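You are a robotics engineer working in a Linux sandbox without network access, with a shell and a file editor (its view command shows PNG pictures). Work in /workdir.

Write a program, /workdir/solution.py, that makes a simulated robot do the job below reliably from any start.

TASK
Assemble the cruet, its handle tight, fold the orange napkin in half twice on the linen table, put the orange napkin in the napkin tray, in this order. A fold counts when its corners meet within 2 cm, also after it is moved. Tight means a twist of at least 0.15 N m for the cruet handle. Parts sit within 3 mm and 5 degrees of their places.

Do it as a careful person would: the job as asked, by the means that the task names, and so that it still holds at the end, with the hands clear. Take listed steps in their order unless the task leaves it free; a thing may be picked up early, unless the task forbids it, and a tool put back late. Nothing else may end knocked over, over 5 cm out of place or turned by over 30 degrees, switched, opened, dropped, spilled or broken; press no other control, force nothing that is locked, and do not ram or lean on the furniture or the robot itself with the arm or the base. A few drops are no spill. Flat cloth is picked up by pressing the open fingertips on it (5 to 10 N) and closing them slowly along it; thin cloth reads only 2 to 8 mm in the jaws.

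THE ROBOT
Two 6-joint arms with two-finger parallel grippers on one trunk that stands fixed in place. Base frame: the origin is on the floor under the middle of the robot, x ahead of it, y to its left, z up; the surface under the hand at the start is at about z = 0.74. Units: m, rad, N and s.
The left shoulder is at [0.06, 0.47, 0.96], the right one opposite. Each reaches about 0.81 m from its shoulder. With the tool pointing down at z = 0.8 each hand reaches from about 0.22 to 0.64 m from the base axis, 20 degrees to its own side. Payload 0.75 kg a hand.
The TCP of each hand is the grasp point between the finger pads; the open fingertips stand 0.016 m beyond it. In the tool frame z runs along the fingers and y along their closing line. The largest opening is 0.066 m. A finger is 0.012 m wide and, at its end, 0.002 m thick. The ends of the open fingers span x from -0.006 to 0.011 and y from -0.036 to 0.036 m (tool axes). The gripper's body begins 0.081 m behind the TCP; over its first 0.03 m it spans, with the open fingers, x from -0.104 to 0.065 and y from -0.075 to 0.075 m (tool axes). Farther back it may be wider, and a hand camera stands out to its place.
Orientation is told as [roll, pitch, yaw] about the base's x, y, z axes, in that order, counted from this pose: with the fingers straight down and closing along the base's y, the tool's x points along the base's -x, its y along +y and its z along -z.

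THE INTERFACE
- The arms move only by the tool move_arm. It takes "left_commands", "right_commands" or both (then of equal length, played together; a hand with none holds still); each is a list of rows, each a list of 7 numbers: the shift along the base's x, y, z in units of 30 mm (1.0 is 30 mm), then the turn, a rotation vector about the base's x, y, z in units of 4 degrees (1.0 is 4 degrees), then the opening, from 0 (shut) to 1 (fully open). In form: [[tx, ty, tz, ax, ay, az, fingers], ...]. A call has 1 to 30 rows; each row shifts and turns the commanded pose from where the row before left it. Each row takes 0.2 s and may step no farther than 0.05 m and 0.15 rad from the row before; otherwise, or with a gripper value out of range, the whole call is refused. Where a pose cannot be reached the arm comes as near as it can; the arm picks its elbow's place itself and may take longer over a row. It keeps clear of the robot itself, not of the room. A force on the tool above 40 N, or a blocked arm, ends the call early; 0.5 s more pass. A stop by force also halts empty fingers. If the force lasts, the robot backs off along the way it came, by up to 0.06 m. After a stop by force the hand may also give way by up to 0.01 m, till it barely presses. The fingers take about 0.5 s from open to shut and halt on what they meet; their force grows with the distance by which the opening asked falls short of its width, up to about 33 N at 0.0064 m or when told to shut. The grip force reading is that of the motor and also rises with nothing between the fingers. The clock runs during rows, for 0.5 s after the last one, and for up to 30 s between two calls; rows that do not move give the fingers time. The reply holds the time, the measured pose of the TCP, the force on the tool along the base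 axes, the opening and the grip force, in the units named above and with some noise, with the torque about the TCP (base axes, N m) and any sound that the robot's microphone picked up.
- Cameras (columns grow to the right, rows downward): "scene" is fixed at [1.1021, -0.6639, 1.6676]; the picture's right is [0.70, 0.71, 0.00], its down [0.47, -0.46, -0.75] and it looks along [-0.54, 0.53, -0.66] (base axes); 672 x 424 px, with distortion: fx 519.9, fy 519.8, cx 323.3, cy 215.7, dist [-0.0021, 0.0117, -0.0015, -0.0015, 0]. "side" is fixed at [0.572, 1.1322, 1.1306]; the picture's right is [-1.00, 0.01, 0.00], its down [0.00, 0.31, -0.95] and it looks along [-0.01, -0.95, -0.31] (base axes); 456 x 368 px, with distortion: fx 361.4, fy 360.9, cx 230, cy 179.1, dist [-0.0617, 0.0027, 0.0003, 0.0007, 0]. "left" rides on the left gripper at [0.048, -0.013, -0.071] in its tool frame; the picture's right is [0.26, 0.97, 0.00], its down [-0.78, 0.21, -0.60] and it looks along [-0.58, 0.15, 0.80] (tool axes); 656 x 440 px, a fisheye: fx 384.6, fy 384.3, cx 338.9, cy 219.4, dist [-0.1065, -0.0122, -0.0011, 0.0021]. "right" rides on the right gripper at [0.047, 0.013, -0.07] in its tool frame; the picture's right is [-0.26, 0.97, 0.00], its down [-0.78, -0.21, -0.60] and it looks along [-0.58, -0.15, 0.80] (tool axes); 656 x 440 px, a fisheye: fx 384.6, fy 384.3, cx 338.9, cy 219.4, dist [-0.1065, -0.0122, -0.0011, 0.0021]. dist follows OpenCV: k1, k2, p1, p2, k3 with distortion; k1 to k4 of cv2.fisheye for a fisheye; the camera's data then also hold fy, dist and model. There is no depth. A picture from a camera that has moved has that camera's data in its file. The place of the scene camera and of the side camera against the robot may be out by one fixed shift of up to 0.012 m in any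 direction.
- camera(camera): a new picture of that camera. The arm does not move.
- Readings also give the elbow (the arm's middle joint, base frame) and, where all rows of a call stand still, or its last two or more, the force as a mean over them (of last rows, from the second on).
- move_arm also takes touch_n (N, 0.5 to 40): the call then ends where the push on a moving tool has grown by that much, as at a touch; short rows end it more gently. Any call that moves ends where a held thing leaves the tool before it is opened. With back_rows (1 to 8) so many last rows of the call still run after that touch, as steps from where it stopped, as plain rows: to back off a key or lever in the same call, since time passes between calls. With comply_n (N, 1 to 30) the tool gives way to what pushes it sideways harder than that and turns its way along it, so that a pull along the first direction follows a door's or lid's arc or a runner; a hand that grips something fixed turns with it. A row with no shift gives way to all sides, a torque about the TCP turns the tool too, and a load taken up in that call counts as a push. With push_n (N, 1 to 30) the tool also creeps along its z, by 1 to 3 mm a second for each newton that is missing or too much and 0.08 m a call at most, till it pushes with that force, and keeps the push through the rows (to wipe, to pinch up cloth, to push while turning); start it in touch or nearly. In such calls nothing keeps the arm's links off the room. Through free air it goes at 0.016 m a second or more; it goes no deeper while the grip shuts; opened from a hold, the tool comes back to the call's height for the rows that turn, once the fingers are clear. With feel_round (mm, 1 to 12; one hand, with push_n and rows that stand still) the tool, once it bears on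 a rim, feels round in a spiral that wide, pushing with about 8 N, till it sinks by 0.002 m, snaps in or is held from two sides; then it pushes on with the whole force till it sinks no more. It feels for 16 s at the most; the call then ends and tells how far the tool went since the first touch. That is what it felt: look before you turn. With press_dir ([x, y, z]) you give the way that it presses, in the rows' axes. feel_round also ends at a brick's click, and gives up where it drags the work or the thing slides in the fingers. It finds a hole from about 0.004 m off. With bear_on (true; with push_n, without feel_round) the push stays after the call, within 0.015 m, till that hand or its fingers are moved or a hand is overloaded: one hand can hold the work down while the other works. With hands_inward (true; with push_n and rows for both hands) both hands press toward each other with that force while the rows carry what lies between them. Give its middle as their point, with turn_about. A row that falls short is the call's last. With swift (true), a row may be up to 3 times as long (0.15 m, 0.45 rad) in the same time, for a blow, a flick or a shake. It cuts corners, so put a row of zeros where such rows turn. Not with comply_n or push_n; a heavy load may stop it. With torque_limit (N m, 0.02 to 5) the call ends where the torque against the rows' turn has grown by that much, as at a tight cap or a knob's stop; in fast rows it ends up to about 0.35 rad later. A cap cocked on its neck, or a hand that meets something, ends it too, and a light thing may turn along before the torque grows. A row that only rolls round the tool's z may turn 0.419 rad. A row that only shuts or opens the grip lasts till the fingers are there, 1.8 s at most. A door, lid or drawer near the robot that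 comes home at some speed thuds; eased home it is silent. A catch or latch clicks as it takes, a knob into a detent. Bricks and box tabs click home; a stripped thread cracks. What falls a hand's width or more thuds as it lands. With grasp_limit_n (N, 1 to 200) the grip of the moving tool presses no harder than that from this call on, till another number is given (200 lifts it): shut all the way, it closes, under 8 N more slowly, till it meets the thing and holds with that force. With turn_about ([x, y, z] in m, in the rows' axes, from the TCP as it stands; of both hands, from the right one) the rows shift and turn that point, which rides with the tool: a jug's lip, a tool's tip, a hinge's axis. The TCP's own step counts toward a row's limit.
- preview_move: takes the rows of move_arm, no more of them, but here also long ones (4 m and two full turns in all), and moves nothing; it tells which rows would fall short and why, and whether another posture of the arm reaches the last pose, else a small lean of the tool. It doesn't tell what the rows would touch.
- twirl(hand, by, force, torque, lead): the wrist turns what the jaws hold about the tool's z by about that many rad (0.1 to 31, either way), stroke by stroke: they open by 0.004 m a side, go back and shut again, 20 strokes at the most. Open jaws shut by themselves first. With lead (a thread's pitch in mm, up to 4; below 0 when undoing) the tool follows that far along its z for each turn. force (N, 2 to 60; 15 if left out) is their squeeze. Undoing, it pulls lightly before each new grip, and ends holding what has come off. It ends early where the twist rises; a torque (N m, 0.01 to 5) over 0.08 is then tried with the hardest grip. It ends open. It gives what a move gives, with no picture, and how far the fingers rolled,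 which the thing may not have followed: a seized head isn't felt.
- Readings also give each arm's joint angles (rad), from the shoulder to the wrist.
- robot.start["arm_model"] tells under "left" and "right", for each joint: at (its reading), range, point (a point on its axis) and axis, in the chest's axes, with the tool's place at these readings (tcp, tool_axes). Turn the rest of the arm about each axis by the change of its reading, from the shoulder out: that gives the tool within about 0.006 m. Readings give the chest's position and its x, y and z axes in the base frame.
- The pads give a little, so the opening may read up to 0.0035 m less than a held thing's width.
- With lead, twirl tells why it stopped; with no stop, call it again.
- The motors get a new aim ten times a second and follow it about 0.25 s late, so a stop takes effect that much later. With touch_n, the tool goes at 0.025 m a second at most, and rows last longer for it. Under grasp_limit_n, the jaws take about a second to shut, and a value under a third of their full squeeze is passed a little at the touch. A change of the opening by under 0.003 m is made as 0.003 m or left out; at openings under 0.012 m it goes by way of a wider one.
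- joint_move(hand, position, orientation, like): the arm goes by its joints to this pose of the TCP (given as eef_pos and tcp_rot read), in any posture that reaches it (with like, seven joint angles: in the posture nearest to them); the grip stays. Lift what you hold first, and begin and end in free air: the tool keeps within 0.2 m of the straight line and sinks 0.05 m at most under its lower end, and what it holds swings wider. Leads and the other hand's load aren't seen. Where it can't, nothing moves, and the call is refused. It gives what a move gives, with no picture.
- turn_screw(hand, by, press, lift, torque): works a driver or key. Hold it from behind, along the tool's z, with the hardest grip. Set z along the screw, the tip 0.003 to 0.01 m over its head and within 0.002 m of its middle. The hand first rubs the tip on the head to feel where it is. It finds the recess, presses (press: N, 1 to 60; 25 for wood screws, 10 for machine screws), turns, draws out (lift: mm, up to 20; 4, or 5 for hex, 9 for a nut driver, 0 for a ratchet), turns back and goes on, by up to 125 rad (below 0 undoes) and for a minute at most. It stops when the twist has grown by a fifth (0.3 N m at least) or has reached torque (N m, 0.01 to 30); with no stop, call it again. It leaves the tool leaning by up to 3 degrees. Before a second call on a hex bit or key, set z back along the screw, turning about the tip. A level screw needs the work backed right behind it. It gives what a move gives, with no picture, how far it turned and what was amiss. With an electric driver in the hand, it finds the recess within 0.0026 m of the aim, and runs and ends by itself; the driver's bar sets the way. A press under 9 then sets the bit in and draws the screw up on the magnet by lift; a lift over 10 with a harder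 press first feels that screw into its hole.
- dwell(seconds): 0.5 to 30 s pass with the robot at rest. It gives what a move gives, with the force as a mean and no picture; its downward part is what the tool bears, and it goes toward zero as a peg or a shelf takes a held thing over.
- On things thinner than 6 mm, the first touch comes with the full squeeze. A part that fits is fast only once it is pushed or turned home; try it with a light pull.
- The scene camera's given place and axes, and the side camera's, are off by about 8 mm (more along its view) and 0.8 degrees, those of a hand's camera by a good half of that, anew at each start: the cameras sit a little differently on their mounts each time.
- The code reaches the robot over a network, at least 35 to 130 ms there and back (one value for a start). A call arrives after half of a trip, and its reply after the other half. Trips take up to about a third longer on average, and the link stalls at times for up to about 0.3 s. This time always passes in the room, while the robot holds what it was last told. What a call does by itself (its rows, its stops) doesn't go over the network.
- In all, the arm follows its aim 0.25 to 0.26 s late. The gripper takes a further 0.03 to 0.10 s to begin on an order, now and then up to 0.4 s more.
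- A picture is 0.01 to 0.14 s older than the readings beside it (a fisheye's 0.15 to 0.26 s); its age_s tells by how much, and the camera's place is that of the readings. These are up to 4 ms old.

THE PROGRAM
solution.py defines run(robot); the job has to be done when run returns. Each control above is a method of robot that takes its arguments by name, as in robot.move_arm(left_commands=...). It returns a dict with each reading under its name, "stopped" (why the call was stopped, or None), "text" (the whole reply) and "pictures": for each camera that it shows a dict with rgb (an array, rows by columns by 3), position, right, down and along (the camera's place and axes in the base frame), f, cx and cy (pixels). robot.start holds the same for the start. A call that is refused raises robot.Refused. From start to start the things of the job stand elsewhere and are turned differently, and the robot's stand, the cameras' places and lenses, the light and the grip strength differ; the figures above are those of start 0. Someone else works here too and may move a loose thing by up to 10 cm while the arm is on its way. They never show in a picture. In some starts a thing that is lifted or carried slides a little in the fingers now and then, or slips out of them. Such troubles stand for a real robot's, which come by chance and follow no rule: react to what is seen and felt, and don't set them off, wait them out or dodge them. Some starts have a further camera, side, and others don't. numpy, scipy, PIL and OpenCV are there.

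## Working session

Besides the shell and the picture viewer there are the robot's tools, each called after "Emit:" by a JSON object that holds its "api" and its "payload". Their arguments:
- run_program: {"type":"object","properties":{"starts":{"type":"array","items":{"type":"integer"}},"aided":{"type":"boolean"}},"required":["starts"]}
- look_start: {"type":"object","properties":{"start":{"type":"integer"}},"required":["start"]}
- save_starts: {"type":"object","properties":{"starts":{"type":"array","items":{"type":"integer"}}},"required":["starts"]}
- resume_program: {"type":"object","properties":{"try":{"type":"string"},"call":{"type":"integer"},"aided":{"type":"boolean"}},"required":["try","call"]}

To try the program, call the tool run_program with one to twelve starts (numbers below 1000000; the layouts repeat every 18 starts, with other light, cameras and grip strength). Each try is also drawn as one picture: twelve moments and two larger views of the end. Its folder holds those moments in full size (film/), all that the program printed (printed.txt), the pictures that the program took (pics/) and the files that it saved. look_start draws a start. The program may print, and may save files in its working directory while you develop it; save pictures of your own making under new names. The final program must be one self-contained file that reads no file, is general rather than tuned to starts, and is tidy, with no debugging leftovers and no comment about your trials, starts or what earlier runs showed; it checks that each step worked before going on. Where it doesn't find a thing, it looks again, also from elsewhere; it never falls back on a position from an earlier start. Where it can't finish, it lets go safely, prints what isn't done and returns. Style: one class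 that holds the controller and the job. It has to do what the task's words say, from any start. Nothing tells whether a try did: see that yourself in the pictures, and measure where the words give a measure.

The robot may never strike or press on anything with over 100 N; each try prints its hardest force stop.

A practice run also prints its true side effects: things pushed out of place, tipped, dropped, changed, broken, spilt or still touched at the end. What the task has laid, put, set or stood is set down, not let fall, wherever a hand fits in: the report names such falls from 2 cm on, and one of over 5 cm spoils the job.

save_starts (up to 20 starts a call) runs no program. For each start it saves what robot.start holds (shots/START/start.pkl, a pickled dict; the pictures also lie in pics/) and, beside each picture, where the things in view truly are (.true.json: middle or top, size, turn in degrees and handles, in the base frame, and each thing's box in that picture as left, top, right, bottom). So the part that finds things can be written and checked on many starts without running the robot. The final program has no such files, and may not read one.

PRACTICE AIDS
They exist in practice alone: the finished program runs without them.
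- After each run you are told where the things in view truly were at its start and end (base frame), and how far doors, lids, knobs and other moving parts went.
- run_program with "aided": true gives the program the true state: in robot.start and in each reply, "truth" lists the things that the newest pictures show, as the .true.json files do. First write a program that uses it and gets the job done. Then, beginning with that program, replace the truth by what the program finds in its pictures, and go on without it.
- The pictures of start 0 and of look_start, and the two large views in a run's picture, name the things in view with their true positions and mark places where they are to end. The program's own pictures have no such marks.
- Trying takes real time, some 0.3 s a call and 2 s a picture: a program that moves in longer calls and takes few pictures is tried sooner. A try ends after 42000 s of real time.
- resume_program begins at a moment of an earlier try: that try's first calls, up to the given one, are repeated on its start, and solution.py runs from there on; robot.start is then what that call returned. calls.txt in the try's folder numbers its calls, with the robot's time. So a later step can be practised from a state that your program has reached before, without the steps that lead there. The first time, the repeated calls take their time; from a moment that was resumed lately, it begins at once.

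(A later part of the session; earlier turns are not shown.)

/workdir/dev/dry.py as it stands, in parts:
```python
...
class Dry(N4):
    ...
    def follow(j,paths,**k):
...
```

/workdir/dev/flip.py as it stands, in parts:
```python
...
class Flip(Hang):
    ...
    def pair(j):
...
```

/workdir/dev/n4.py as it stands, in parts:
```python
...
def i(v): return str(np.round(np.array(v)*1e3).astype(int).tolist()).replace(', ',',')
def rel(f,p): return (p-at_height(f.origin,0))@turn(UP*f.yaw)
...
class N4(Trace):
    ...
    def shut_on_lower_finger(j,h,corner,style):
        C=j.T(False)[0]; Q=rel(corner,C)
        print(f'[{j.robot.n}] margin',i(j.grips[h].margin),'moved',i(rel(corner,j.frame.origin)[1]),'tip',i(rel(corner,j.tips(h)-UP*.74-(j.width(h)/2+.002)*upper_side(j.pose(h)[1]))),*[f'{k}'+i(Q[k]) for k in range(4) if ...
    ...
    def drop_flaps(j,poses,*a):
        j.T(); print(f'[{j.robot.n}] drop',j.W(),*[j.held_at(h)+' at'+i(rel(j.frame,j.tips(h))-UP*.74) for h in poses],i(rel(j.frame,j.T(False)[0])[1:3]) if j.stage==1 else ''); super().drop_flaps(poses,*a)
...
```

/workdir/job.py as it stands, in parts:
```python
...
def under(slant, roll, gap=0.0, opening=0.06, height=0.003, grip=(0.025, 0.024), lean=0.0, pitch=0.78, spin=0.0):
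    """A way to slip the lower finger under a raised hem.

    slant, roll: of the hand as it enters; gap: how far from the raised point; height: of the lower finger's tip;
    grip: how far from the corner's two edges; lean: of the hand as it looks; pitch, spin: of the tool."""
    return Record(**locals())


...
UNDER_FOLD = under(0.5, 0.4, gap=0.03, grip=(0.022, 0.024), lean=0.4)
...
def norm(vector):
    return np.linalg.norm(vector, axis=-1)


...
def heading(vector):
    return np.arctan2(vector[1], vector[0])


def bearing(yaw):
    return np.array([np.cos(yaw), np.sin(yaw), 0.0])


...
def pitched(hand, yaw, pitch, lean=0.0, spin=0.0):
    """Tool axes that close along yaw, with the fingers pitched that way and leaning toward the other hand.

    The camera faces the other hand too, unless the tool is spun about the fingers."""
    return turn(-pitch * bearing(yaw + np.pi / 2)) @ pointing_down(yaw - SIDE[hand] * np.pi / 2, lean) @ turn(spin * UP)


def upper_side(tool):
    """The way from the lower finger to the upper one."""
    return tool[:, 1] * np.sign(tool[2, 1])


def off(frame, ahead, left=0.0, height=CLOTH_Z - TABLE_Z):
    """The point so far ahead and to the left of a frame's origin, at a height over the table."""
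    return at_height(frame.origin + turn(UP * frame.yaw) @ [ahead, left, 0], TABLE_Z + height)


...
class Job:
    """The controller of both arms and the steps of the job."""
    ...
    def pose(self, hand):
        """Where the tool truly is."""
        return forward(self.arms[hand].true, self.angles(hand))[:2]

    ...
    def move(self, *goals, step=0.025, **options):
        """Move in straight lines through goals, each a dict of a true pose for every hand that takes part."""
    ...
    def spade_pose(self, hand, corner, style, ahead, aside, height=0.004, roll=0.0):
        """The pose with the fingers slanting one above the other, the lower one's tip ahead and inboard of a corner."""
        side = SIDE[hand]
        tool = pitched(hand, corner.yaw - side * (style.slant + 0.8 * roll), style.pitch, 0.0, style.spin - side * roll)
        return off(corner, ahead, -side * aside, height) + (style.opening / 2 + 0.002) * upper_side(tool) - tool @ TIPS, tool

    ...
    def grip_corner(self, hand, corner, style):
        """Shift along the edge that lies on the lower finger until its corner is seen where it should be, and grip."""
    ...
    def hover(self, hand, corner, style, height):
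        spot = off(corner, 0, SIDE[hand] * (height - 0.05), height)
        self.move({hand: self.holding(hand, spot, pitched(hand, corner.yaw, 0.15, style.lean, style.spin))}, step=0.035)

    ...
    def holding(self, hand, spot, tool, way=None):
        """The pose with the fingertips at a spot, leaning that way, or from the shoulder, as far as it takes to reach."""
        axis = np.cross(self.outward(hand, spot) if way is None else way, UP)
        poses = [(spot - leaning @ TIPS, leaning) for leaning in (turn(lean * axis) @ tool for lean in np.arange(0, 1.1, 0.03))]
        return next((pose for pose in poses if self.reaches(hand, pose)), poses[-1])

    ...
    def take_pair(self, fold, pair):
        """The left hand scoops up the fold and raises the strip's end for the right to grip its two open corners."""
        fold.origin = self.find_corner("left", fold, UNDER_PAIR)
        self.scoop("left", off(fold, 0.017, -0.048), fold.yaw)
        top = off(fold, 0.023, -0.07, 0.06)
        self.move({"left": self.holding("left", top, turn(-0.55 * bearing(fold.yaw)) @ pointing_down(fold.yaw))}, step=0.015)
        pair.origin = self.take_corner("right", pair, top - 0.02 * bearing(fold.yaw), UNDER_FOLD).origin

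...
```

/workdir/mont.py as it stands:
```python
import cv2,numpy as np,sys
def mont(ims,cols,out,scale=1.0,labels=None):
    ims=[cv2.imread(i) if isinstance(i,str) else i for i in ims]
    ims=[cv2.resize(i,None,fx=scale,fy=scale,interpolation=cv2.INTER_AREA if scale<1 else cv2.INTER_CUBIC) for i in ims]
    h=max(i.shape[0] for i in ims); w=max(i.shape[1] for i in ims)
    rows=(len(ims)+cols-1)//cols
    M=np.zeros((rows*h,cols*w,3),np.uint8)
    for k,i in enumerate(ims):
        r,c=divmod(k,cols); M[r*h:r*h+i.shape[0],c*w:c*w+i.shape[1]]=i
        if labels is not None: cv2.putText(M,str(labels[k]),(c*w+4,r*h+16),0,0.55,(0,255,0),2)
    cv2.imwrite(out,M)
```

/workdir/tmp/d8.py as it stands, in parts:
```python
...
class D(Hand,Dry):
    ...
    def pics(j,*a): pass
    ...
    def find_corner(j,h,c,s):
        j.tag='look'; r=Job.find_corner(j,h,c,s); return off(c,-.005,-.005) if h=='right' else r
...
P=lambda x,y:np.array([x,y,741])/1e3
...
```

```bash
cd /workdir && cat dev/n4.py dev/tr.py dev/dry.py tmp/d8.py; cat solution.py; cat tmp/s.sh tmp/o.sh; cat tmp/whole.py
```

```text
"""tracing on top of the napkin pipeline"""
from tr import *
import os,job
del Exp.tips
def variant():
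    n=int(open('/workdir/tmp/variant').read()); open('/workdir/tmp/variant','w').write(str(n+1)); return n
def i(v): return str(np.round(np.array(v)*1e3).astype(int).tolist()).replace(', ',',')
def rel(f,p): return (p-at_height(f.origin,0))@turn(UP*f.yaw)
_fit=job.fit_edges
class N4(Trace):
    grips={}; stage=0; limit=.035; busy=('orange napkin',)
    def __init__(j,robot,state=None):
        super().__init__(robot,state)
        for h in HANDS: j.arms[h].ranges=np.array([[-3.054,3.054],[-1.815,1.2217],[.035,3.107],[-3.054,3.054],[-1.83,2.199],[-3.054,3.054]])
        def fit(views,frame,path,*a):
            r=_fit(views,frame,path,*a); C=j.T(False)[0]
            if not r: print(f'[{j.robot.n}] NO FIT',i(rel(frame,C))); return r
            K=np.array(path)[1:-1]; Q=rel(r,C)
            print(f'[{j.robot.n}] fit {r.merit:.2f} moved',i(rel(frame,r.origin)[:2]),i(r.yaw-frame.yaw),'true',*[f'{k}'+i(Q[k,:2]-p) for p in K for k in range(4) if norm(Q[k]-[*p,0])<.03]); j.frame=r
            return r
        job.fit_edges=fit
    def watch(j):
        j.busy=tuple(set(j.busy)|{'orange napkin'}); super().watch()
    def T(j,new=True):
        if new: j.robot.camera(camera='scene')
        t=j.robot.true('orange napkin')
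        return (np.array(t['own_corners'])-UP*.74,t['top_z']-.74) if t else (np.zeros((4,3)),0)
    def W(j): return 'w'+i([j.width(h)*10 for h in HANDS])
    def state(j,l,yaw=None,new=True):
        C,top=j.T(new); M=turn(UP*(j.frame.yaw if yaw is None else yaw))[:,:2]
        pairs=((0,3),(1,2)) if j.stage<2 else ((3,2),(0,2),(1,2),(0,3),(0,1),(3,1)); g=max(norm(C[a]-C[b]) for a,b in pairs)
        print(f'[{j.robot.n}] ##',l,*[f'{a}-{b}'+i((C[a]-C[b])@M) for a,b in pairs[:3]],'z',i(C[:,2]),'gap',i(g),'top',i(top))
        return g
    def C(j,l,*cams):
        j.pics(*cams); C,top=j.T(); print(f'[{j.robot.n}]',l,i(C),j.W(),*[h[0]+i(j.tips(h)-UP*.74) for h in HANDS]); return C+UP*.74
    def held_at(j,hand,new=False):
        C=j.T(new)[0]+UP*.74; return hand[0]+' '+' '.join(f'{k}'+i((C[k]-j.tips(hand))@j.pose(hand)[1]) for k in range(4) if norm(C[k]-j.tips(hand))<.07 and C[k,2]>.746)
    def find_napkin(j,*a,**k):
        n=super().find_napkin(*a,**k); C=j.T(False)[0]
        print(f'[{j.robot.n}] found',i(n.corners[:,:2]),'size',i(n.size),'yaw',round(n.yaw,2),'fill',round(n.area/n.size.prod(),2),'err',i([e for e in (norm((C-c)[:,:2]).min() for c in n.corners) if e<.06])); return n
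    def find_tray(j):
        t=super().find_tray(); T=j.robot.true('napkin tray'); print(f'[{j.robot.n}] tray',round(t.merit,2),i(t.origin),round(np.degrees(t.yaw)),T and (i(T['centre']),T['yaw'])); return t
    def check_hold(j,hands):
        print(f'[{j.robot.n}] hold',j.W(),*[j.held_at(h,k==0) for k,h in enumerate(hands)]); super().check_hold(hands)
    def shut_on_lower_finger(j,h,corner,style):
        C=j.T(False)[0]; Q=rel(corner,C)
        print(f'[{j.robot.n}] margin',i(j.grips[h].margin),'moved',i(rel(corner,j.frame.origin)[1]),'tip',i(rel(corner,j.tips(h)-UP*.74-(j.width(h)/2+.002)*upper_side(j.pose(h)[1]))),*[f'{k}'+i(Q[k]) for k in range(4) if norm(Q[k])<.07]); return super().shut_on_lower_finger(h,corner,style)
    def take_fold(j,*a):
        j.args=a; j.save('pair'); super().take_fold(*a)
    def take_hem(j,hem):
        j.hem=hem; j.save('take'); return super().take_hem(hem)
    def hang(j):
        j.save('two'); super().hang(); print('span',i(j.span),j.W(),j.held_at('left',True),j.held_at('right')); j.save('hang')
    def drop_flaps(j,poses,*a):
        j.T(); print(f'[{j.robot.n}] drop',j.W(),*[j.held_at(h)+' at'+i(rel(j.frame,j.tips(h))-UP*.74) for h in poses],i(rel(j.frame,j.T(False)[0])[1:3]) if j.stage==1 else ''); super().drop_flaps(poses,*a)
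    def lay_folded(j,*a):
        r=super().lay_folded(*a); j.stage=1; j.state('fold1'); j.save('fold1'); return r
    def flip_end(j,*a):
        j.args=a; j.save('held2'); r=super().flip_end(*a); j.stage=2; j.state(f'fold2 span {j.span:.3f}'); j.save('fold2'); return r
    def top_view(j):
        c=j.robot.true('orange napkin')['centre']; j.set_opening(HANDS,.066,1)
        j.move({'left':j.holding('left',np.array([c[0]-.06,c[1]+.07,.92]),pointing_down(-.9)),'right':j.holding('right',np.array([.3,-.24,.97]),pointing_down(.9))},step=.04); j.pics('left'); print('TOP',j.robot.n)
    def scoop(j,*a):
        super().scoop(*a)
        if j.stage==2: j.state('held3',new=False)
    def lay_in_tray(j,*a):
        j.state('held4'); j.args=a; j.save('held4')
        super().lay_in_tray(*a); j.move({'left':viewpoint(at_height(a[1].origin,TABLE_Z),.2,0,.06)}); j.pics('left'); j.state('tray',0); print(j.robot.true('napkin tray')['centre'],i(np.array(j.robot.true('orange napkin')['corners'])-a[1].origin))
class Prop:
    P=(0,.4,.7,.022,.024,.035)   # extra yaw, pitch, lean, ahead, left, height
    def propping(j,corner,style,P=None):
        y,p,l,*at=P or j.P
        return j.holding('right',off(corner,*at),turn(l*bearing(corner.yaw))@pitched('right',corner.yaw+style.slant+y,p))
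    def take_fold(j,fold,pair):
        poses = {"left": j.holding("left", off(fold, 0.015, -0.055, 0.04), j.pose("left")[1])}
        j.move({"right": j.propping(pair, UNDER_FOLD,(*j.P[:4],.02,j.P[5])), **poses}, step=0.01)
        j.drop_flaps(poses, bearing(fold.yaw + np.pi / 2), 0.05)
        j.move({"right": j.propping(pair, UNDER_FOLD)}, step=0.01)
        fold = Record(origin=off(fold, -0.015, -0.03), yaw=fold.yaw+.1)
        j.take_corner("left", fold, off(pair, j.P[3]-.018, j.P[4]), UNDER_PAIR)
class Hoist:
    P=(0,.1,.4,.045,.045,.085); A=(.3,.8,.72,.05)
    propping=Prop.propping
    def take_fold(j,fold,pair):
        poses = {"left": j.holding("left", off(fold, 0.015, -0.055, 0.04), j.pose("left")[1])}
        j.move({"right": j.propping(pair, UNDER_FOLD,(0,.5,.2,.025,.024,.03)), **poses}, step=0.01)
        j.drop_flaps(poses, bearing(fold.yaw + np.pi / 2), 0.05)
        fold = Record(origin=off(fold, -0.015, -0.04), yaw=fold.yaw+.1)
        A=under(j.A[0],j.A[1],pitch=j.A[2],lean=.3); j.hover('left',fold,A,.08)
        j.move({"right": j.propping(pair, UNDER_FOLD)}, step=0.01)
        raised=off(pair, j.P[3]-.018, j.P[4]); hand='left'
        place = j.find_corner(hand, fold, A)
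        corner = Record(origin=place, yaw=heading(raised - place) + np.pi / 2); entry=norm((raised - place)[:2])-j.A[3]
        j.arms[hand].opening=.06; print('entry',i(entry),round(corner.yaw,2)); j.tag='slipl'
        G=[{hand:j.spade_pose(hand,corner,A,*p,A.roll)} for p in ((-.025,entry-.008,.035),(-.025,entry,.004),(.018,entry,.004))]
        j.move(*G[:2]); j.pics('left'); j.move(G[2],step=.01); j.pics('left'); A.grip=(.022,.024); j.move({hand:j.spade_pose(hand,corner,A,.018,max(entry-.04,.024),.004,A.roll/3)},{hand:j.spade_pose(hand,corner,A,*A.grip)},step=.01); j.pics('left'); j.tag=''
        j.grips[hand]=Record(margin=.024,spin=0); j.shut_on_lower_finger(hand,corner,A); j.pics('left')
class Hand:
    H=dict(gap=.025,lean=.45,pitch=.55,z=.035,apart=.04,A=(.45,.6,.7),lz=.015,lift=.045)
    def jaws(j,hand,pose,a,b,**k):
        (place,tool),O=pose,np.linspace(a,b,7)
        j.follow({hand:[(place+o/2*upper_side(tool),tool) for o in O]},rest=5 if b==0 else 2,openings=O,**k)
    def second_fold(j,A=None):
        if A is None:
            strip = j.find_napkin(FOLDED_HEM.yaw - np.pi / 2); A=[Record(origin=corner, yaw=strip.yaw) for corner in strip.corners[:2]]
        fold,pair=A
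        fold.origin = j.find_corner("left", fold, UNDER_PAIR)
        j.scoop("left", off(fold, 0.017, -0.048), fold.yaw)
        top = off(fold, 0.023, -0.07, 0.06)
        j.move({"left": j.holding("left", top, turn(-0.55 * bearing(fold.yaw)) @ pointing_down(fold.yaw))}, step=0.015)
        raised=top - 0.02 * bearing(fold.yaw); place=j.find_corner('right',pair,UNDER_FOLD)
        j.args=fold,raised,place; j.save('tent'); j.handover(*j.args)
    def handover(j,fold,raised,place):
        H=Record(**j.H); S=UNDER_FOLD; shut=lambda s:Record(**{**vars(s),'opening':0})
        pair=Record(origin=place,yaw=heading(raised-place)-np.pi/2); e=norm((raised-place)[:2])-H.gap; j.arms['right'].opening=S.opening; j.tag='enterR'
        G=[{'right':j.spade_pose('right',pair,S,*p,S.roll)} for p in ((-.02,e-.008,.035),(-.022,e,.003),(.02,e,.003))]
        j.move(*G[:2]); j.move(G[2],step=.01); j.pics('right')
        mid=j.spade_pose('right',pair,shut(S),.02,e,.006,S.roll); j.jaws('right',mid,S.opening,0); j.check_hold(['right']); j.tag='prop'
        poses = {"left": j.holding("left", off(pair, 0.02, e+.04, 0.04), j.pose("left")[1])}
        j.move({'right':j.holding('right',off(pair,.022,e,H.z),turn(H.lean*bearing(pair.yaw))@pitched('right',pair.yaw+S.slant+.8*S.roll,H.pitch,0,S.roll)),**poses},step=.01)
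        j.drop_flaps(poses, bearing(fold.yaw + np.pi / 2), 0.05); j.tag='enterL'
        A=under(H.A[0],H.A[1],pitch=H.A[2],spin=np.pi,lean=.35); F=Record(origin=off(pair,-.003,e+H.apart+.024),yaw=fold.yaw+.1); j.arms['left'].opening=A.opening
        j.hover('left',F,A,.09); j.pics('right')
        G=[{'left':j.spade_pose('left',F,A,*p,A.roll)} for p in ((-.025,.01,.045),(-.025,.024,.004),(.008,.024,.004),(.022,.024,H.lz))]
        j.move(*G[:2]); j.pics('left'); j.move(*G[2:],step=.01); j.pics('left')
        j.jaws('left',j.spade_pose('left',F,shut(A),.022,.024,H.lz,A.roll),A.opening,0); j.check_hold(['left']); j.pics('left'); j.grips['left']=Record(margin=.03,spin=np.pi); j.tag='back'
        j.move({'right':mid,'left':j.holding('left',off(pair,.022,e+.035,.02),turn(-.3*bearing(pair.yaw))@pitched('left',F.yaw-A.slant-.8*A.roll,.5,0,np.pi-A.roll))},step=.01)
        j.jaws('right',mid,0,S.opening); j.tag='trace'; p,R=j.pose('left')
        j.move({'right':j.spade_pose('right',pair,S,.018,max(e-.04,.024),.004,S.roll/3),'left':(p+(H.lift-.02)*UP,R)},step=.01); j.move({'right':j.spade_pose('right',pair,S,*S.grip)},step=.01); j.tag=''
        j.frame=Record(**vars(pair)); j.grip_corner('right',pair,S)
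"""Exp with a trace of the job's steps (out.txt) and of true movements of things"""
from exp import *
import job,traceback,time
FULL=dict(column='cruet column',handle='cruet handle',mustard='mustard pot',oregano='oregano pot',pepper='pepper pot',salt='salt pot',stand='cruet stand')
def mm(v): return '('+' '.join(f'{x*1000:.1f}' for x in v)+')'
def short(x):
    if isinstance(x,(bool,np.bool_,str,int)) or x is None: return str(x)[:70]
    if isinstance(x,(float,np.floating)): return f'{x:.3f}'
    if isinstance(x,np.ndarray) and x.shape==(3,): return mm(x)
    if isinstance(x,Record) and hasattr(x,'support'): return f'fit{mm(x.place)} s{x.support:.2f} n{x.count} c{getattr(x,"colour",0):.2f}'
    return ''
class Trace(Exp):
    last={}; depth=0
    def rel(s,n):
        a,b=s.robot.true(FULL[n]),s.robot.true(FULL['stand'])
        if not(a and b): return ''
        f=lambda t:at_height(t['centre'],t['foot_top_z'][0])
        return f"true{mm(f(a)-f(b)-turn(UP*np.radians(b['yaw']+90))@PARTS[n].seat)} tilt{a['tilt']}"
    def watch(s):
        for t in s.robot.truth or []:
            if 'centre' in t:
                c=np.array(t['centre']); o=s.last.get(t['name'])
                if o is None or norm(c-o[0])>.012 or abs(t.get('tilt',0)-o[1])>4:
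                    if o is not None and (t['name'] not in s.busy or abs(t.get('tilt',0)-o[1])>4): print(f'  !! [{s.robot.n}]',t['name'],mm(o[0]),'->',mm(c),t.get('yaw'),'tilt',t.get('tilt'))
                    s.last[t['name']]=c,t.get('tilt',0)
    busy=()
    def play(s,*a,**k):
        r=super().play(*a,**k)
        extra=[x for x in s.reading['text'].split('\n') if not x.startswith(('left_','right_','chest','t:','left joints allow','right joints allow','stop'))]
        if r or extra: print(f'  ** [{s.robot.n}]',(r or '')[:110],*extra)
        s.watch(); return r
    def look(s,c):
        v=super().look(c); s.watch(); return v
    def search_part(s,*a):
        s.lastfit=super().search_part(*a); return s.lastfit
def traced(name,extra=None,save=False):
    def f(s,*a,**k):
        n0=s.robot.n
        if save: s.save(f'{name}{n0}')
        if name=='insert': s.busy=(FULL[a[0]],)
        r=getattr(super(Trace,s),name)(*a,**k)
        if name=='sits': s.busy=()
        print(f'[{n0}-{s.robot.n}]',name,*filter(None,map(short,a)),'->',short(r),extra(s,*a) if extra else ''); return r
    setattr(Trace,name,f)
traced('pick',lambda s,n:f'w{s.width("right")} {short(s.lastfit)}'); traced('insert',lambda s,n:mm(s.held_pose()[0]-s.seat(n))); traced('put_back'); traced('wiggle'); traced('take_stock')
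traced('sight_held',lambda s,v,n:f'held{mm(s.held[0])} pitch{np.degrees(s.held[1][0,2]):.1f} seen{mm(s.held_pose()[0]-s.seat(n))} {s.rel(n)}')
traced('sits',lambda s,n:f'seen{mm(s.places[n]-s.seat(n))} {s.rel(n)}')
traced('twist'); traced('tighten',lambda s:(s.look('right') and 0,s.rel('handle'),[(t['centre'],t['yaw']) for t in map(s.robot.true,('cruet handle','cruet stand')) if t]),save=True)
traced('fit_part',save=True)
"""offline kinematic check"""
from n4 import *
BOX=np.array([(x,y,z) for x in (-.104,-.07,-.035,0,.035,.065) for y in np.linspace(-.075,.075,7) for z in(-.081,-.111) if abs(x)<.04 or abs(y)<.03]+[(0,0,z) for z in(.016,-.02,-.05)])
BB=[(np.array(a)/1e3,np.array(b)/1e3) for a,b in (((-28,-75,-111),(28,75,-81)),((-104,-25,-115),(65,25,-81)),((-25,-30,-81),(28,30,-42)),((-10,-12,-42),(14,12,0)),((-35,-35,-200),(35,35,-111)))]
PT=np.vstack([np.stack(np.meshgrid(*[np.linspace(p,q,7) for p,q in zip(a,b)]),-1).reshape(-1,3) for a,b in BB])
def boxgap(p,q):
    L=(p[0]+PT@p[1].T-q[0])@q[1]; o=9
    for a,b in BB: d=np.abs(L-(a+b)/2)-(b-a)/2; o=min(o,(norm(np.maximum(d,0))+np.minimum(d.max(1),0)).min())
    return o
class Dry(N4):
    def __init__(j,state='080*/ahead'):
        vars(j).update(pickle.load(open(glob.glob('/workdir/runs/'+state+'.pkl')[0],'rb'))); j.robot=Record(n=0)
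        for h in HANDS: j.arms[h].true=j.arms[h].read; j.arms[h].ranges=np.array([[-3.054,3.054],[-1.815,1.2217],[.035,3.107],[-3.054,3.054],[-1.83,2.199],[-3.054,3.054]])
        j.q={h:j.arms[h].read.rest.copy() for h in HANDS}; j.quiet=True; j.tag=''; j.stand_back(); j.quiet=False
    def angles(j,h): return j.q[h]
    def reset_aim(j,h): pass
    def follow(j,paths,**k):
        S={h:[] for h in paths}; gap=9
        for r in range(max(map(len,paths.values()))):
            for h,p in paths.items():
                a=j.arms[h]; q=j.q[h]=inverse(a.true,p[r],j.q[h]); B=p[r][0]+BOX@p[r][1].T; m=np.minimum(q-a.ranges[:,0],a.ranges[:,1]-q)
                tray=np.linalg.norm(np.maximum(0,np.abs(B-[.445,.32,.74])-[.118,.118,.03]),axis=1).min(); cr=np.hypot(np.maximum(0,np.linalg.norm(B[:,:2]-[.489,-.324],axis=1)-.077),np.maximum(0,B[:,2]-.83)).min()
                S[h].append((q[4],m.min(),m.argmin(),norm(overreach(a.true,p[r],.98)),min(B[:,0].min(),(p[r][0]-.185*p[r][1][:,2])[0]),B[:-3,2].min()-.74,tray,cr))
            gap=min(gap,boxgap(*map(j.pose,HANDS))); who=''
        if not j.quiet:
            for h,s in S.items():
                s=np.array(s)
                if (j.tag or '-') in os.environ.get('TAG',j.tag or '-'): print(f'{j.tag:8s}{h[0]} q5 {s[:,0].min():5.2f} lim {s[:,1].min():5.2f}(j{int(s[s[:,1].argmin(),2])}) over {s[:,3].max()*1e3:3.0f} x {s[:,4].min()*1e3:3.0f} z {s[:,5].min()*1e3:3.0f} tray {s[:,6].min()*1e3:3.0f} cruet {s[:,7].min()*1e3:3.0f} gap {gap*1e3:3.0f}',j.q[h][3:].round(1),who if gap<.03 else '')
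import sys; sys.path[:0]=['/workdir/dev']
from dry import *
import job
class D(Hand,Dry):
    def look(j,c): return None
    def pics(j,*a): pass
    def save(j,*a): pass
    def pinch(j,h,poses,*a): j.tag='pinch'; j.move({h:(poses[0][0]+.06*UP,poses[0][1])},{h:poses[-1]}); j.tag='tent'; return True
    def check_hold(j,h): return True
    def shut_on_lower_finger(j,*a): pass
    def find_corner(j,h,c,s):
        j.tag='look'; r=Job.find_corner(j,h,c,s); return off(c,-.005,-.005) if h=='right' else r
    def drop_flaps(j,*a): j.tag='drop'; return Job.drop_flaps(j,*a)
job.cloth_votes=lambda v,l:(np.arange(45)<25)[None]
job.fit_edges=lambda v,f,*a:f
P=lambda x,y:np.array([x,y,741])/1e3
D.H=dict(D.H,**eval('dict(%s)'%sys.argv[1]))
D().second_fold((Record(yaw=-.6,origin=P(416,128)),Record(yaw=-.6,origin=P(322,-16))))
import sys; sys.path[:0]=['/workdir/dev']
from n4 import *
class X(Hoist,N4): pass
def run(robot):
    v=variant(); j=X(robot,['125_start15/pair','125_start15/pair','124_start11/pair'][v]); j.P,j.A=[((0,.1,.4,.035,.03,.055),(.4,.65,.7,.045)),((0,.1,.4,.035,.03,.065),(.4,.65,.7,.04))][min(v,1)]
    try: j.take_fold(*j.args); j.flip_end(); j.top_view()
    except Unfinished as e: print(e)
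#!/bin/bash
# very short report
cd /workdir; for r in "$@"; do for d in runs/${r}*; do echo "== $d" $(grep SAVED $d/out.txt | grep -v "fit_part\|tighten" | awk '{print $2"@"$4}'); grep "##\|FAIL\|\*\*\|!!\|False\|NO FIT\|Error" $d/out.txt | grep -v "!!.*orange\|bread\|torque grew\|held3\|${SKIP:-zzzz}" | sed "s/\.0\b//g;s/ hand out of reach, approached as far as the arm can/ OOR/;s/out of reach, approached as far as the arm can/OOR/" | cut -c1-130; done; done
#!/bin/bash
cd /workdir; for r in "$@"; do for d in runs/${r}*; do echo "== $d" $(grep SAVED $d/out.txt | awk '{print $2"@"$4}'); cat $d/out.txt | sed 's/np.float64//g;s/F\[[^]]*\] //g;s/\.0\b//g' | grep -v "!!.*orange\|bread\|^SAVED\|^calib 1\|^calib 0.9" | grep -v "${SKIP:-zzzz}" | sed "s/ hand out of reach, approached as far as the arm can/ OOR/;s/out of reach, approached as far as the arm can/OOR/" | cut -c1-150; done; done
import sys; sys.path[:0]=['/workdir/dev']
from n4 import *
def run(robot):
    j=N4(robot); j.survey(); j.save('survey')
    try: j.assemble_cruet()
    except Unfinished as e: print('FAIL',e); j.rise('right',.1)
    j.save('cruet')
    try: j.first_fold(); j.second_fold(); j.put_away()
    except Unfinished as e: print('FAIL',e)
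```

```bash
cd /workdir && cat src/30_control.py src/60_napkin_see.py; grep -n "^def \|^class " src/20_geom.py
```

```text
class Job:
    """The controller of both arms and the steps of the job."""

    def __init__(self, robot):
        self.robot = robot
        self.reading = robot.start
        self.arms = {hand: self.arm_record(hand) for hand in HANDS}
        self.stand = None             # pose of the cruet stand
        self.places = {}              # foot of each part where it was last seen
        self.handled = set()          # the parts that have been in the hand
        self.seated = set()           # the parts that are on the stand
        self.sightings = []           # views with the pixels of landmarks in them
        self.marks = {}               # where each landmark lies
        self.scene_error = np.zeros(6)
        self.held = None              # pose of the part in the right hand, in the tool frame
        self.span = 0.0               # between the fingertips that hold the napkin's hem
        self.grips = {}               # how each hand holds its corner

    # ---- Arms ----

    def arm_record(self, hand):
        start = self.robot.start
        model, chest = start["arm_model"][hand], np.array(start["chest position"])
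        chain = Record(rest=np.array(model["at"])[JOINTS], points=np.array(model["point"])[JOINTS] + chest,
                       axes=unit(np.array(model["axis"])[JOINTS]), tcp=np.array(model["tcp"]) + chest,
                       tool=turn(turn_vector(np.array(model["tool_axes"]).T)))
        arm = Record(read=chain, true=chain, skew=np.zeros(3), senses=np.zeros(6), aim=self.read_pose(hand),
                     opening=OPENING, ranges=np.array(model["range"])[JOINTS])
        picture = start["pictures"][hand]
        tcp, tool = arm.aim
        arm.mount = (tool.T @ (picture["position"] - tcp), tool.T @ self.camera_axes(picture))
        return arm

    def read_pose(self, hand):
        return (np.array(self.reading[hand + "_eef_pos"]),
                Rotation.from_euler("xyz", self.reading[hand + "_tcp_rot"]).as_matrix() @ FINGERS_DOWN)

    def angles(self, hand):
        return inverse(self.arms[hand].read, self.read_pose(hand), np.array(self.reading[hand + "_joint angles"])[JOINTS])

    def pose(self, hand):
        """Where the tool truly is."""
        return forward(self.arms[hand].true, self.angles(hand))[:2]

    def tips(self, hand):
        place, tool = self.pose(hand)
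        return place + tool @ TIPS

    def reaches(self, hand, pose):
        arm = self.arms[hand]
        if overreach(arm.true, pose, 0.98).any():
            return False
        angles = inverse(arm.true, pose, self.angles(hand))
        return np.minimum(angles - arm.ranges[:, 0], arm.ranges[:, 1] - angles).min() > 0.025

    def tips_at(self, hand, place, tool, axis=None):
        """The pose with the fingertips at a place; to reach it the tool leans about an axis, or its closing line."""
        axis = tool[:, 1] if axis is None else axis
        tools = [turn(lean * axis) @ tool for lean in sorted(np.arange(-35, 36) * 0.04, key=abs)]
        poses = [(place - leaning @ TIPS, leaning) for leaning in tools if leaning[2, 2] < -0.7]
        return next((pose for pose in poses if self.reaches(hand, pose)),
                    min(poses, key=lambda pose: norm(overreach(self.arms[hand].true, pose, 0.9))))

    def width(self, hand):
        return self.reading[hand + "_grip_width"]

    def upward_force(self, hand):
        return self.reading.get(hand + "_mean force", self.reading[hand + "_wrist_force"])[2]

    def send(self, aims, **options):
        """Play commanded poses, one a row, in as many calls as it takes; returns why it stopped early, if it did."""
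        for first in range(0, max(map(len, aims.values())), 30):
            stopped = self.play({hand: poses[first:first + 30] for hand, poses in aims.items()}, **options)
            if stopped:
                return stopped
        return None

    def play(self, aims, openings=(), **options):
        """One call of move_arm, keeping track of the pose and the opening that each hand is left aiming at."""
        passed = {hand: [self.arms[hand].aim] for hand in aims}
        for hand, poses in aims.items():
            arm, rows = self.arms[hand], []
            for row, (place, tool) in enumerate(poses):
                arm.opening = openings[row] if row < len(openings) else arm.opening
                shift, spin = place - arm.aim[0], turn_vector(tool @ arm.aim[1].T)
                shift, spin = shift / max(1, norm(shift) / 0.049), spin / max(1, norm(spin) / 0.148)
                rows.append([*map(float, shift / 0.03), *map(float, spin / np.radians(4)), float(arm.opening / OPENING)])
                arm.aim = arm.aim[0] + shift, turn(spin) @ arm.aim[1]
                passed[hand].append(arm.aim)
            options[hand + "_commands"] = rows
        self.reading = self.robot.move_arm(**options)
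        stopped = self.reading["stopped"] or "".join(self.reading["text"].partition("out of reach")[1:]).split("\n")[0]
        for hand in aims if stopped else ():
            arm, (place, tool) = self.arms[hand], self.read_pose(hand)
            if "row's line" in stopped or not self.reading["stopped"]:
                row = int(re.search(r"rows? (\d+)", stopped)[1])
                start, end = passed[hand][row - 1:row + 1]
                way = unit(end[0] - start[0]) * (norm(end[0] - start[0]) > 1e-6)
                arm.aim = end[0] + way * ((place - end[0]) @ way), end[1]
            else:
                arm.aim = place, tool
        return stopped

    def follow(self, paths, rest=1, **options):
        """Lead the hands through true poses, one a row, with their joints' sag and friction made up for."""
        aims = {}
        for hand, path in paths.items():
            arm, angles, aims[hand] = self.arms[hand], self.angles(hand), []
            for pose in path:
                wanted = inverse(arm.true, pose, angles)
                arm.senses = np.clip(arm.senses + (wanted - angles) / 0.001, -1, 1)
                angles = wanted
                led = np.clip(angles + joint_lead(arm.read, angles, arm.senses), *(arm.ranges + [0.025, -0.025]).T)
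                aims[hand].append(forward(arm.read, led)[:2])
            aims[hand] += aims[hand][-1:] * rest
        return self.send(aims, **options)

    def move(self, *goals, step=0.025, **options):
        """Move in straight lines through goals, each a dict of a true pose for every hand that takes part."""
        paths = {hand: [self.pose(hand)] for hand in goals[0]}
        for goal in goals:
            count = max(max(norm(goal[hand][0] - path[-1][0]) / step,
                            norm(turn_vector(goal[hand][1] @ path[-1][1].T)) / 0.11) for hand, path in paths.items())
            for hand, path in paths.items():
                path += between(path[-1], goal[hand], int(count) + 1)
        return self.follow({hand: path[1:] for hand, path in paths.items()}, **options)

    def settle(self, hand, pose, point, within=0.0006):
        """Come down on a pose in the same way again and again, aiming off by the last miss of a point of the tool."""
        arm, (place, axes) = self.arms[hand], pose
        angles = inverse(arm.true, pose, self.angles(hand))
        arm.senses = np.where(inverse(arm.true, (place - 0.01 * UP, axes), angles) < angles, -1.0, 1.0)
        for attempt in range(8):
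            angles = inverse(arm.true, (place, axes), angles)
            back = angles + joint_lead(arm.read, angles, -arm.senses) - 0.006 * arm.senses
            ahead = angles + joint_lead(arm.read, angles, arm.senses)
            self.send({hand: [forward(arm.read, back + (ahead - back) * t)[:2] for t in (0, 0, 0.6, 0.85, 1, 1)]})
            tcp, tool = self.pose(hand)
            miss = pose[0] - tcp + (pose[1] - tool) @ point
            if norm(miss * [1, 1, 0.3]) < within + 0.00005 * attempt:
                break
            place = place + miss / min(attempt + 1.3, 3)

    def lower(self, hand, depth, step=0.002, **options):
        """Shift the aim truly straight down, so that the joints keep their lead."""
        arm = self.arms[hand]
        aim = inverse(arm.read, arm.aim, self.angles(hand))
        tcp, tool = forward(arm.true, aim)[:2]
        path = between((tcp, tool), (tcp - depth * UP, tool), min(int(abs(depth) / step) + 1, 29))
        return self.send({hand: [forward(arm.read, inverse(arm.true, pose, aim))[:2] for pose in path + path[-1:]]},
                         **options)

    def roll(self, hand, angle, step, **options):
        """Turn the wrist alone, clockwise as the tool sees it."""
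        place, tool = self.arms[hand].aim
        turns = np.linspace(0, angle, int(abs(angle) / step) + 2)[1:]
        return self.send({hand: [(place, tool @ turn(UP * a)) for a in turns]}, **options)

    def relax(self, hand):
        """Take the lead for friction out of the aim, so that the arm stays put when shaken."""
        arm, angles = self.arms[hand], self.angles(hand)
        arm.senses = np.zeros(6)
        self.send({hand: [forward(arm.read, angles + joint_lead(arm.read, angles, arm.senses))[:2]]})

    def stay(self, hands, rows, **options):
        return self.send({hand: [self.arms[hand].aim] * rows for hand in hands}, **options)

    def set_opening(self, hands, opening, rows=3, **options):
        for hand in hands:
            self.arms[hand].opening = min(opening, OPENING)
        return self.stay(hands, rows, **options)

    def reset_aim(self, hand):
        """In free air, give the arm an absolute aim, so that the commanded pose is known exactly."""
        place, tool = self.read_pose(hand)
        place = place + 0.01 * UP
        try:
            self.reading = self.robot.joint_move(hand=hand, position=place.tolist(),
                                                 orientation=list(self.reading[hand + "_tcp_rot"]),
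                                                 like=list(self.reading[hand + "_joint angles"]))
        except self.robot.Refused:
            return
        self.arms[hand].aim = place, tool

    # ---- Cameras ----

    @staticmethod
    def camera_axes(picture):
        return turn(turn_vector(np.array([picture["right"], picture["down"], picture["along"]]).T))

    def look(self, camera):
        """A new picture with its camera's true pose and a mask of the pixels that show the room."""
        picture = self.robot.camera(camera=camera)["pictures"][camera]
        rgb = np.asarray(picture["rgb"], np.float32)
        view = Record(camera=camera, rgb=rgb, image=cv2.GaussianBlur(255 * (rgb / 255) ** 0.75, (0, 0), 0.7),
                      focal=np.array([picture["f"], picture.get("fy", picture["f"])]),
                      centre=np.array([picture["cx"], picture["cy"]]), dist=np.array(picture.get("dist", [0.0] * 5)),
                      fisheye=picture.get("model") == "fisheye",
                      given=(np.array(picture["position"]), self.camera_axes(picture)))
        free = np.zeros(rgb.shape[:2], np.float32)
        free[1:-1, 1:-1] = 1
        if camera in HANDS:
            view.angles = self.angles(camera)
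            view.place, view.axes = self.arms[camera].mount
            for side in (-1, 1):
                for block in (FINGER_BLOCKS + [0, self.width(camera) / 2, 0]) * [1, side, 1]:
                    cloud = np.linspace(block[:, None], block[None], 6).reshape(-1, 3)
                    cv2.fillConvexPoly(free, cv2.convexHull(project(view, cloud).astype(np.int32)), 0)
        view.free = cv2.erode(free, np.ones((7, 7)))
        return self.located(view)

    def located(self, view):
        """The view with its camera's pose as the calibration now has it."""
        if view.camera in HANDS:
            arm = self.arms[view.camera]
            tcp, tool = forward(arm.true, view.angles)[:2]
            skewed = tool @ turn(arm.skew)
            view.place, view.axes = tcp + TIP * tool[:, 2] + skewed @ (arm.mount[0] - TIP * UP), skewed @ arm.mount[1]
        else:
            view.place, view.axes = view.given[0] + self.scene_error[:3], turn(self.scene_error[3:]) @ view.given[1]
        return view

    def calibrate_camera(self, hand):
        """Find the hand camera's place on the tool from the dark fingers' edges; returns the share that fits."""
        arm, view = self.arms[hand], self.look(hand)
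        view.place, view.axes = arm.mount
        points, tangents = [], []
        for side in (-1, 1):
            for start, end in (FINGER_EDGES + [0, self.width(hand) / 2, 0]) * [1, side, 1]:
                points.append(np.linspace(start, end, 22)[1:-1])
                tangents.append(np.tile((end - start) * side, (20, 1)))
        points, tangents = np.vstack(points), np.vstack(tangents)
        normals = edge_normals(view, points, tangents)[1]
        ticks = np.arange(-0.016, 0.0161, 0.001)
        shifts = np.stack(np.meshgrid(ticks, ticks[4:-4], ticks), -1).reshape(-1, 1, 3)
        pixels = project(view, points[::3] - shifts)
        light = np.log(cv2.GaussianBlur(view.rgb.max(2), (0, 0), 1.5) + 20)
        contrast = sample(light, pixels + 4 * normals[::3]) - sample(light, pixels - 4 * normals[::3])
        shift = shifts[np.clip(contrast, -0.8, 0.8).sum(1).argmax(), 0]
        for reach in (6, 3, 2):
            pixels, normals = edge_normals(view, points - shift, tangents)
            offsets, strength = find_edges(view.image, pixels, normals, reach, np.full((len(pixels), 3), -0.5))
            targets, good = pixels + normals * offsets[:, None], strength > 10
            fit = least_squares(lambda s: ((project(view, points - s) - targets) * normals).sum(1) * good, shift,
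                                loss="soft_l1", f_scale=0.4, x_scale=0.001)
            shift = fit.x
        share = np.mean(good & (np.abs(fit.fun) < 1.2))
        if share > 0.6:
            arm.mount = arm.mount[0] + shift, arm.mount[1]
        return share

    def note_marks(self, view, marks):
        """Keep the pixels at which a view shows landmarks."""
        if marks:
            self.marks.update(marks)
            self.sightings.append((view, list(marks), project(view, list(marks.values()))))

    def calibrate_arms(self):
        """Fit the arms' and cameras' errors to all landmarks seen; returns the share of sightings that agree."""
        doubt, names = np.r_[ARM_DOUBT, ARM_DOUBT, SCENE_DOUBT], list(self.marks)

        def misses(values):
            *arm_errors, self.scene_error = np.split(values[:len(doubt)] * doubt, [len(ARM_DOUBT), -6])
            for arm, errors in zip(self.arms.values(), arm_errors):
                arm.true, arm.skew = with_errors(arm.read, errors), errors[-3:]
            for name, place in zip(names, values[len(doubt):].reshape(-1, 2) / 100):
                self.marks[name] = at_height(place, self.marks[name][2])
            return np.concatenate([(project(self.located(view), [self.marks[name] for name in seen]) - pixels).ravel()
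                                   for view, seen, pixels in self.sightings])

        def costs(values, scale):
            miss = misses(values)
            return np.r_[2 * np.sign(miss) * scale * np.sqrt(np.log1p((miss / scale) ** 2)), values[:len(doubt)]]

        values = np.r_[np.zeros(len(doubt)), np.ravel([self.marks[name][:2] for name in names]) * 100]
        for scale in (20.0, 1.5):
            values = least_squares(costs, values, args=(scale,), max_nfev=25).x
        return np.mean(np.abs(misses(values)) < 2)

    # ---- Seeing the napkin and its tray ----

    def stand_back(self, ahead=0.3, aside=0.24):
        self.move({hand: self.tips_at(hand, np.array([ahead, aside * SIDE[hand], TABLE_Z + 0.23]),
                                      pointing_down(-0.9 * SIDE[hand])) for hand in HANDS}, step=0.04)
        for hand in HANDS:
            self.reset_aim(hand)

    def overviews(self):
        """Pictures of the table from all cameras, with the hands somewhere else each time."""
        for spot in ((0.3, 0.24), (0.26, 0.4), (0.4, 0.45)):
            self.stand_back(*spot)
            yield [self.look(camera) for camera in ("scene", *HANDS)]

    def find_napkin(self, facing=0.0):
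        for views in self.overviews():
            napkin = cloth_outline(views, facing)
            if napkin:
                return napkin
        raise Unfinished("the napkin is not to be seen")

    def find_tray(self):
        """The middle of the napkin tray's rim and the way across it that leads to the left."""
        for spot, yaw in (((0.45, 0.3), 0.0), ((0.45, 0.3), -1.57), ((0.45, 0.45), 0.0), ((0.6, 0.3), 0.0)):
            self.move({"left": viewpoint(at_height(spot, TABLE_Z), 0.25, yaw, 0.13)}, step=0.04)
            tray = square_rim([self.look("scene"), self.look("left")], at_height(spot, RIM_Z))
            if tray:
                return tray
        raise Unfinished("the napkin tray is not to be seen")

1:def turn(vector):
5:def turn_vector(matrix):
9:def norm(vector):
13:def unit(vector):
17:def at_height(point, z):
21:def heading(vector):
25:def bearing(yaw):
29:def pointing_down(yaw, lean=0.0):
34:def pitched(hand, yaw, pitch, lean=0.0, spin=0.0):
41:def upper_side(tool):
46:def off(frame, ahead, left=0.0, height=CLOTH_Z - TABLE_Z):
51:def viewpoint(target, height, yaw, back):
56:def forward(chain, angles):
67:def overreach(chain, pose, stretch):
74:def inverse(chain, pose, angles):
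88:def with_errors(chain, errors):
97:def joint_lead(chain, angles, senses):
109:def between(start, end, count):
115:def project(view, points):
131:def sample(image, pixels):
137:def level_grid(centre, half, step):
143:def unhidden(points, eye, solids):
157:def outline(shape, eye):
175:def edge_normals(view, points, tangents):
181:def find_edges(image, pixels, normals, reach, weights=None):
199:def fit_shape(view, shape, pose, spread, slack, others=(), prior=None):
237:def circle_score(view, grid, radius, width):
252:def peaks(score, count):
259:def coloured(rgb, colour):
272:def cloth_votes(view, grid):
285:def largest_patch(mask):
296:def cloth_corner(view, near, inward, radius):
325:def cloth_slopes(view, grid):
332:def fit_edges(views, frame, path, radius, swing):
351:def inward_ways(corners, index):
355:def cloth_outline(views, facing):
368:def nearest_quarter(yaw, facing):
373:def square_rim(views, near):
```

```bash
cd /workdir; grep -h "## fold1" runs/1[012]*/out.txt | cut -c1-110 | tail -16; sed -n 29,55p src/20_geom.py; cat tmp/pick.py; ls runs/125_start15/pics | awk -F_ '$1>318 && $1<356' | tr '\n' ' '; tail -12 runs/125_start15/printed.txt | cut -c1-600
```

```text
[92] ## fold1 0-3[-18,-5] 1-2[1,-2] z [3,1,1,1] gap 19 top 17
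[95] ## fold1 0-3[-16,-2] 1-2[2,0] z [1,2,1,1] gap 17 top 38
[95] ## fold1 0-3[5,-1] 1-2[1,3] z [2,2,1,1] gap 5 top 11
[90] ## fold1 0-3[1,-1] 1-2[-6,5] z [3,1,1,1] gap 7 top 14
[93] ## fold1 0-3[-4,-4] 1-2[3,0] z [3,2,1,1] gap 6 top 9
[94] ## fold1 0-3[-5,-6] 1-2[1,-1] z [3,1,1,1] gap 8 top 6
[98] ## fold1 0-3[-4,-6] 1-2[0,-2] z [4,1,1,1] gap 8 top 5
[106] ## fold1 0-3[-5,-5] 1-2[1,1] z [1,2,1,1] gap 7 top 6
[293] ## fold1 0-3[-16,-18] 1-2[9,-13] z [2,1,1,1] gap 24 top 15
[281] ## fold1 0-3[-6,-11] 1-2[11,-3] z [1,3,1,1] gap 12 top 13
[299] ## fold1 0-3[-21,-7] 1-2[-15,-4] z [1,1,1,1] gap 22 top 15
[225] ## fold1 0-3[-7,-10] 1-2[7,-6] z [1,1,1,1] gap 13 top 11
[299] ## fold1 0-3[108,-9] 1-2[117,28] z [2,1,1,1] gap 120 top 42
[287] ## fold1 0-3[-9,-7] 1-2[5,-3] z [1,1,1,1] gap 11 top 13
[298] ## fold1 0-3[-9,-9] 1-2[7,-7] z [3,1,1,1] gap 13 top 11
[321] ## fold1 0-3[-5,-6] 1-2[6,-4] z [1,1,1,1] gap 8 top 12
def pointing_down(yaw, lean=0.0):
    """Tool axes with the camera facing along yaw and the fingers leaning that way."""
    return turn(UP * yaw) @ turn([0, -lean, 0]) @ FINGERS_DOWN


def pitched(hand, yaw, pitch, lean=0.0, spin=0.0):
    """Tool axes that close along yaw, with the fingers pitched that way and leaning toward the other hand.

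    The camera faces the other hand too, unless the tool is spun about the fingers."""
    return turn(-pitch * bearing(yaw + np.pi / 2)) @ pointing_down(yaw - SIDE[hand] * np.pi / 2, lean) @ turn(spin * UP)


def upper_side(tool):
    """The way from the lower finger to the upper one."""
    return tool[:, 1] * np.sign(tool[2, 1])


def off(frame, ahead, left=0.0, height=CLOTH_Z - TABLE_Z):
    """The point so far ahead and to the left of a frame's origin, at a height over the table."""
    return at_height(frame.origin + turn(UP * frame.yaw) @ [ahead, left, 0], TABLE_Z + height)


def viewpoint(target, height, yaw, back):
    """A tool pose at a height over the table from which the hand's camera sees a target."""
    return at_height(target - back * bearing(yaw), TABLE_Z + height), pointing_down(yaw)


import sys,glob,cv2,os; sys.path[:0]=['/workdir','/workdir/dev']
from mont import mont; from rec import *
# usage: pick.py cols scale run:call,call ...
ims=[]; L=[]
for a in sys.argv[3:]:
    r,cs=a.split(':'); d=glob.glob('/workdir/runs/'+r+'*')[0]; S={s['n']:s for s in shots(d)}
    for c in cs.split(','): s=S[int(c)]; ims.append(cv2.resize(s['pic']['rgb'][...,::-1].copy(),(656,440))); L.append(f"{r} {c} {s['cam']}")
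mont(ims,int(sys.argv[1]),'/workdir/tmp/m.png',float(sys.argv[2]),L)
320_right.json 320_right.png 323_right.json 323_right.png 325_right.json 325_right.png 327_scene.json 327_scene.png 333_left.json 333_left.png 336_left.json 336_left.png 338_left.json 338_left.png 340_scene.json 340_scene.png 347_scene.json 347_scene.png 350_scene.json 350_scene.png 352_scene.json 352_scene.png 353_left.json 353_left.png 354_right.json 354_right.png 
```

```bash
cd /workdir
cat >> dev/n4.py <<'E'
class Tent:
    H=dict(s=1.05,pitch=.7,roll=.1,yaw=0,at=(.024,.046,.06),A=(.5,.4,.03),lp=.75,spin=0,lean=.2)
    def regrip(j,pair):
        S=UNDER_FOLD; (place,tool),O=j.spade_pose('right',pair,S,*S.grip),np.linspace(0,.04,5)
        j.follow({'right':[(place+(o-S.opening)/2*upper_side(tool),tool) for o in O]},rest=2,openings=O)
        S=under(j.H['s'],0,opening=.04,grip=S.grip); j.move({'right':j.spade_pose('right',pair,S,*S.grip)},step=.01); Job.shut_on_lower_finger(j,'right',pair,S)
    def take_fold(j,fold,pair):
        H=Record(**j.H); j.tag='swivel'; j.regrip(pair); j.tag='low'
        tool=pitched('right',pair.yaw+H.s+H.yaw,H.pitch,0,-H.roll)
        poses = {"left": j.holding("left", off(fold, 0.015, -0.055, 0.04), j.pose("left")[1])}
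        j.move({"right": j.holding('right',off(pair,.022,.024,.02),tool), **poses}, step=0.01)
        j.drop_flaps(poses, bearing(fold.yaw + np.pi / 2), 0.05); j.tag='tent'
        fold = Record(origin=off(fold, -0.005, -0.01), yaw=fold.yaw)
        A=under(*H.A,grip=(.022,.024),pitch=H.lp,spin=H.spin,lean=H.lean); j.hover('left',fold,A,.08)
        top=off(pair,*H.at); j.move({'right':j.holding('right',top,tool)},step=.01)
        raised=top-.02*bearing(pair.yaw); hand='left'; place=j.find_corner(hand,fold,A)
        corner=Record(origin=place,yaw=heading(raised-place)+np.pi/2); entry=norm((raised-place)[:2])-A.gap
        j.arms[hand].opening=A.opening; print('entry',i(entry),round(corner.yaw,2)); j.tag='slipl'
        G=[{hand:j.spade_pose(hand,corner,A,*p)} for p in ((-.02,entry-.008,.035,A.roll),(-.022,entry,.003,A.roll),(.018,entry,.003,A.roll),(.018,max(entry-.04,.024),.004,A.roll/3),A.grip)]
        j.move(*G[:2]); j.pics('left'); j.move(G[2],step=.01); j.pics('left'); j.move(*G[3:],step=.01); j.tag='grip'
        j.grip_corner(hand,corner,A); j.pics('left')
E
sed -e 's/class D(Hand,Dry)/class D(Tent,Dry)/' -e '$d' tmp/d8.py > tmp/d9.py
cat >> tmp/d9.py <<'E'
j=D(); A=(Record(yaw=-.6,origin=P(416,128)),Record(yaw=-.6,origin=P(322,-16))); j.quiet=True; j.take_pair(*A); j.quiet=False; j.take_fold(*A)
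H=Record(**D.H); print(rel(Record(origin=np.zeros(3),yaw=A[1].yaw),j.pose('right')[1].T).round(2))
E
python3 tmp/d9.py ""
```

```text
swivel  r q5  0.97 lim  0.31(j1) over   0 x 203 z  22 tray 113 cruet 238 gap  56 [-1.   1.   0.4] 
swivel  r q5  0.50 lim  0.38(j1) over   0 x 214 z  36 tray 124 cruet 208 gap  58 [-1.5  0.5  0.4] 
swivel  r q5  0.50 lim  0.48(j1) over   0 x 203 z  22 tray 162 cruet 208 gap  67 [-1.5  0.5  0.6] 
low     r q5  0.48 lim  0.50(j1) over   0 x 203 z  29 tray 168 cruet 209 gap  76 [-1.3  0.5  0.2] 
low     l q5  1.06 lim  0.43(j1) over   0 x 362 z  83 tray  56 cruet 280 gap  76 [ 0.6  1.1 -0.3] 
drop    l q5  1.06 lim  0.43(j1) over   0 x 363 z  83 tray  56 cruet 289 gap  76 [ 0.6  1.1 -0.3] 
drop    l q5  1.11 lim  0.47(j1) over   0 x 377 z 102 tray  72 cruet 313 gap 106 [ 0.6  1.3 -0.2] 
tent    l q5  0.85 lim  0.59(j1) over   0 x 339 z 157 tray  76 cruet 323 gap  93 [ 0.3  0.9 -1.7] 
tent    r q5  0.48 lim  0.54(j1) over   0 x 206 z  52 tray 171 cruet 212 gap  55 [-1.   0.5 -0.1] 
look    l q5  0.80 lim  0.67(j1) over   0 x 327 z 137 tray  80 cruet 333 gap  33 [ 0.3  0.8 -1.7] 
entry 91 -0.54
slipl   l q5  0.35 lim -0.32(j5) over   0 x 236 z  39 tray  38 cruet 307 gap -15 [ 1.8  0.4 -3.4] 
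slipl   l q5  0.35 lim -0.25(j5) over   0 x 245 z  39 tray  41 cruet 276 gap -11 [ 1.5  0.4 -3.1] 
slipl   l q5  0.22 lim -0.86(j5) over   0 x 270 z  40 tray  19 cruet 283 gap   1 [ 2.1  0.2 -3.9] 
[[ 0.9  -0.43  0.06]
 [-0.29 -0.71 -0.64]
 [ 0.32  0.56 -0.76]]
```

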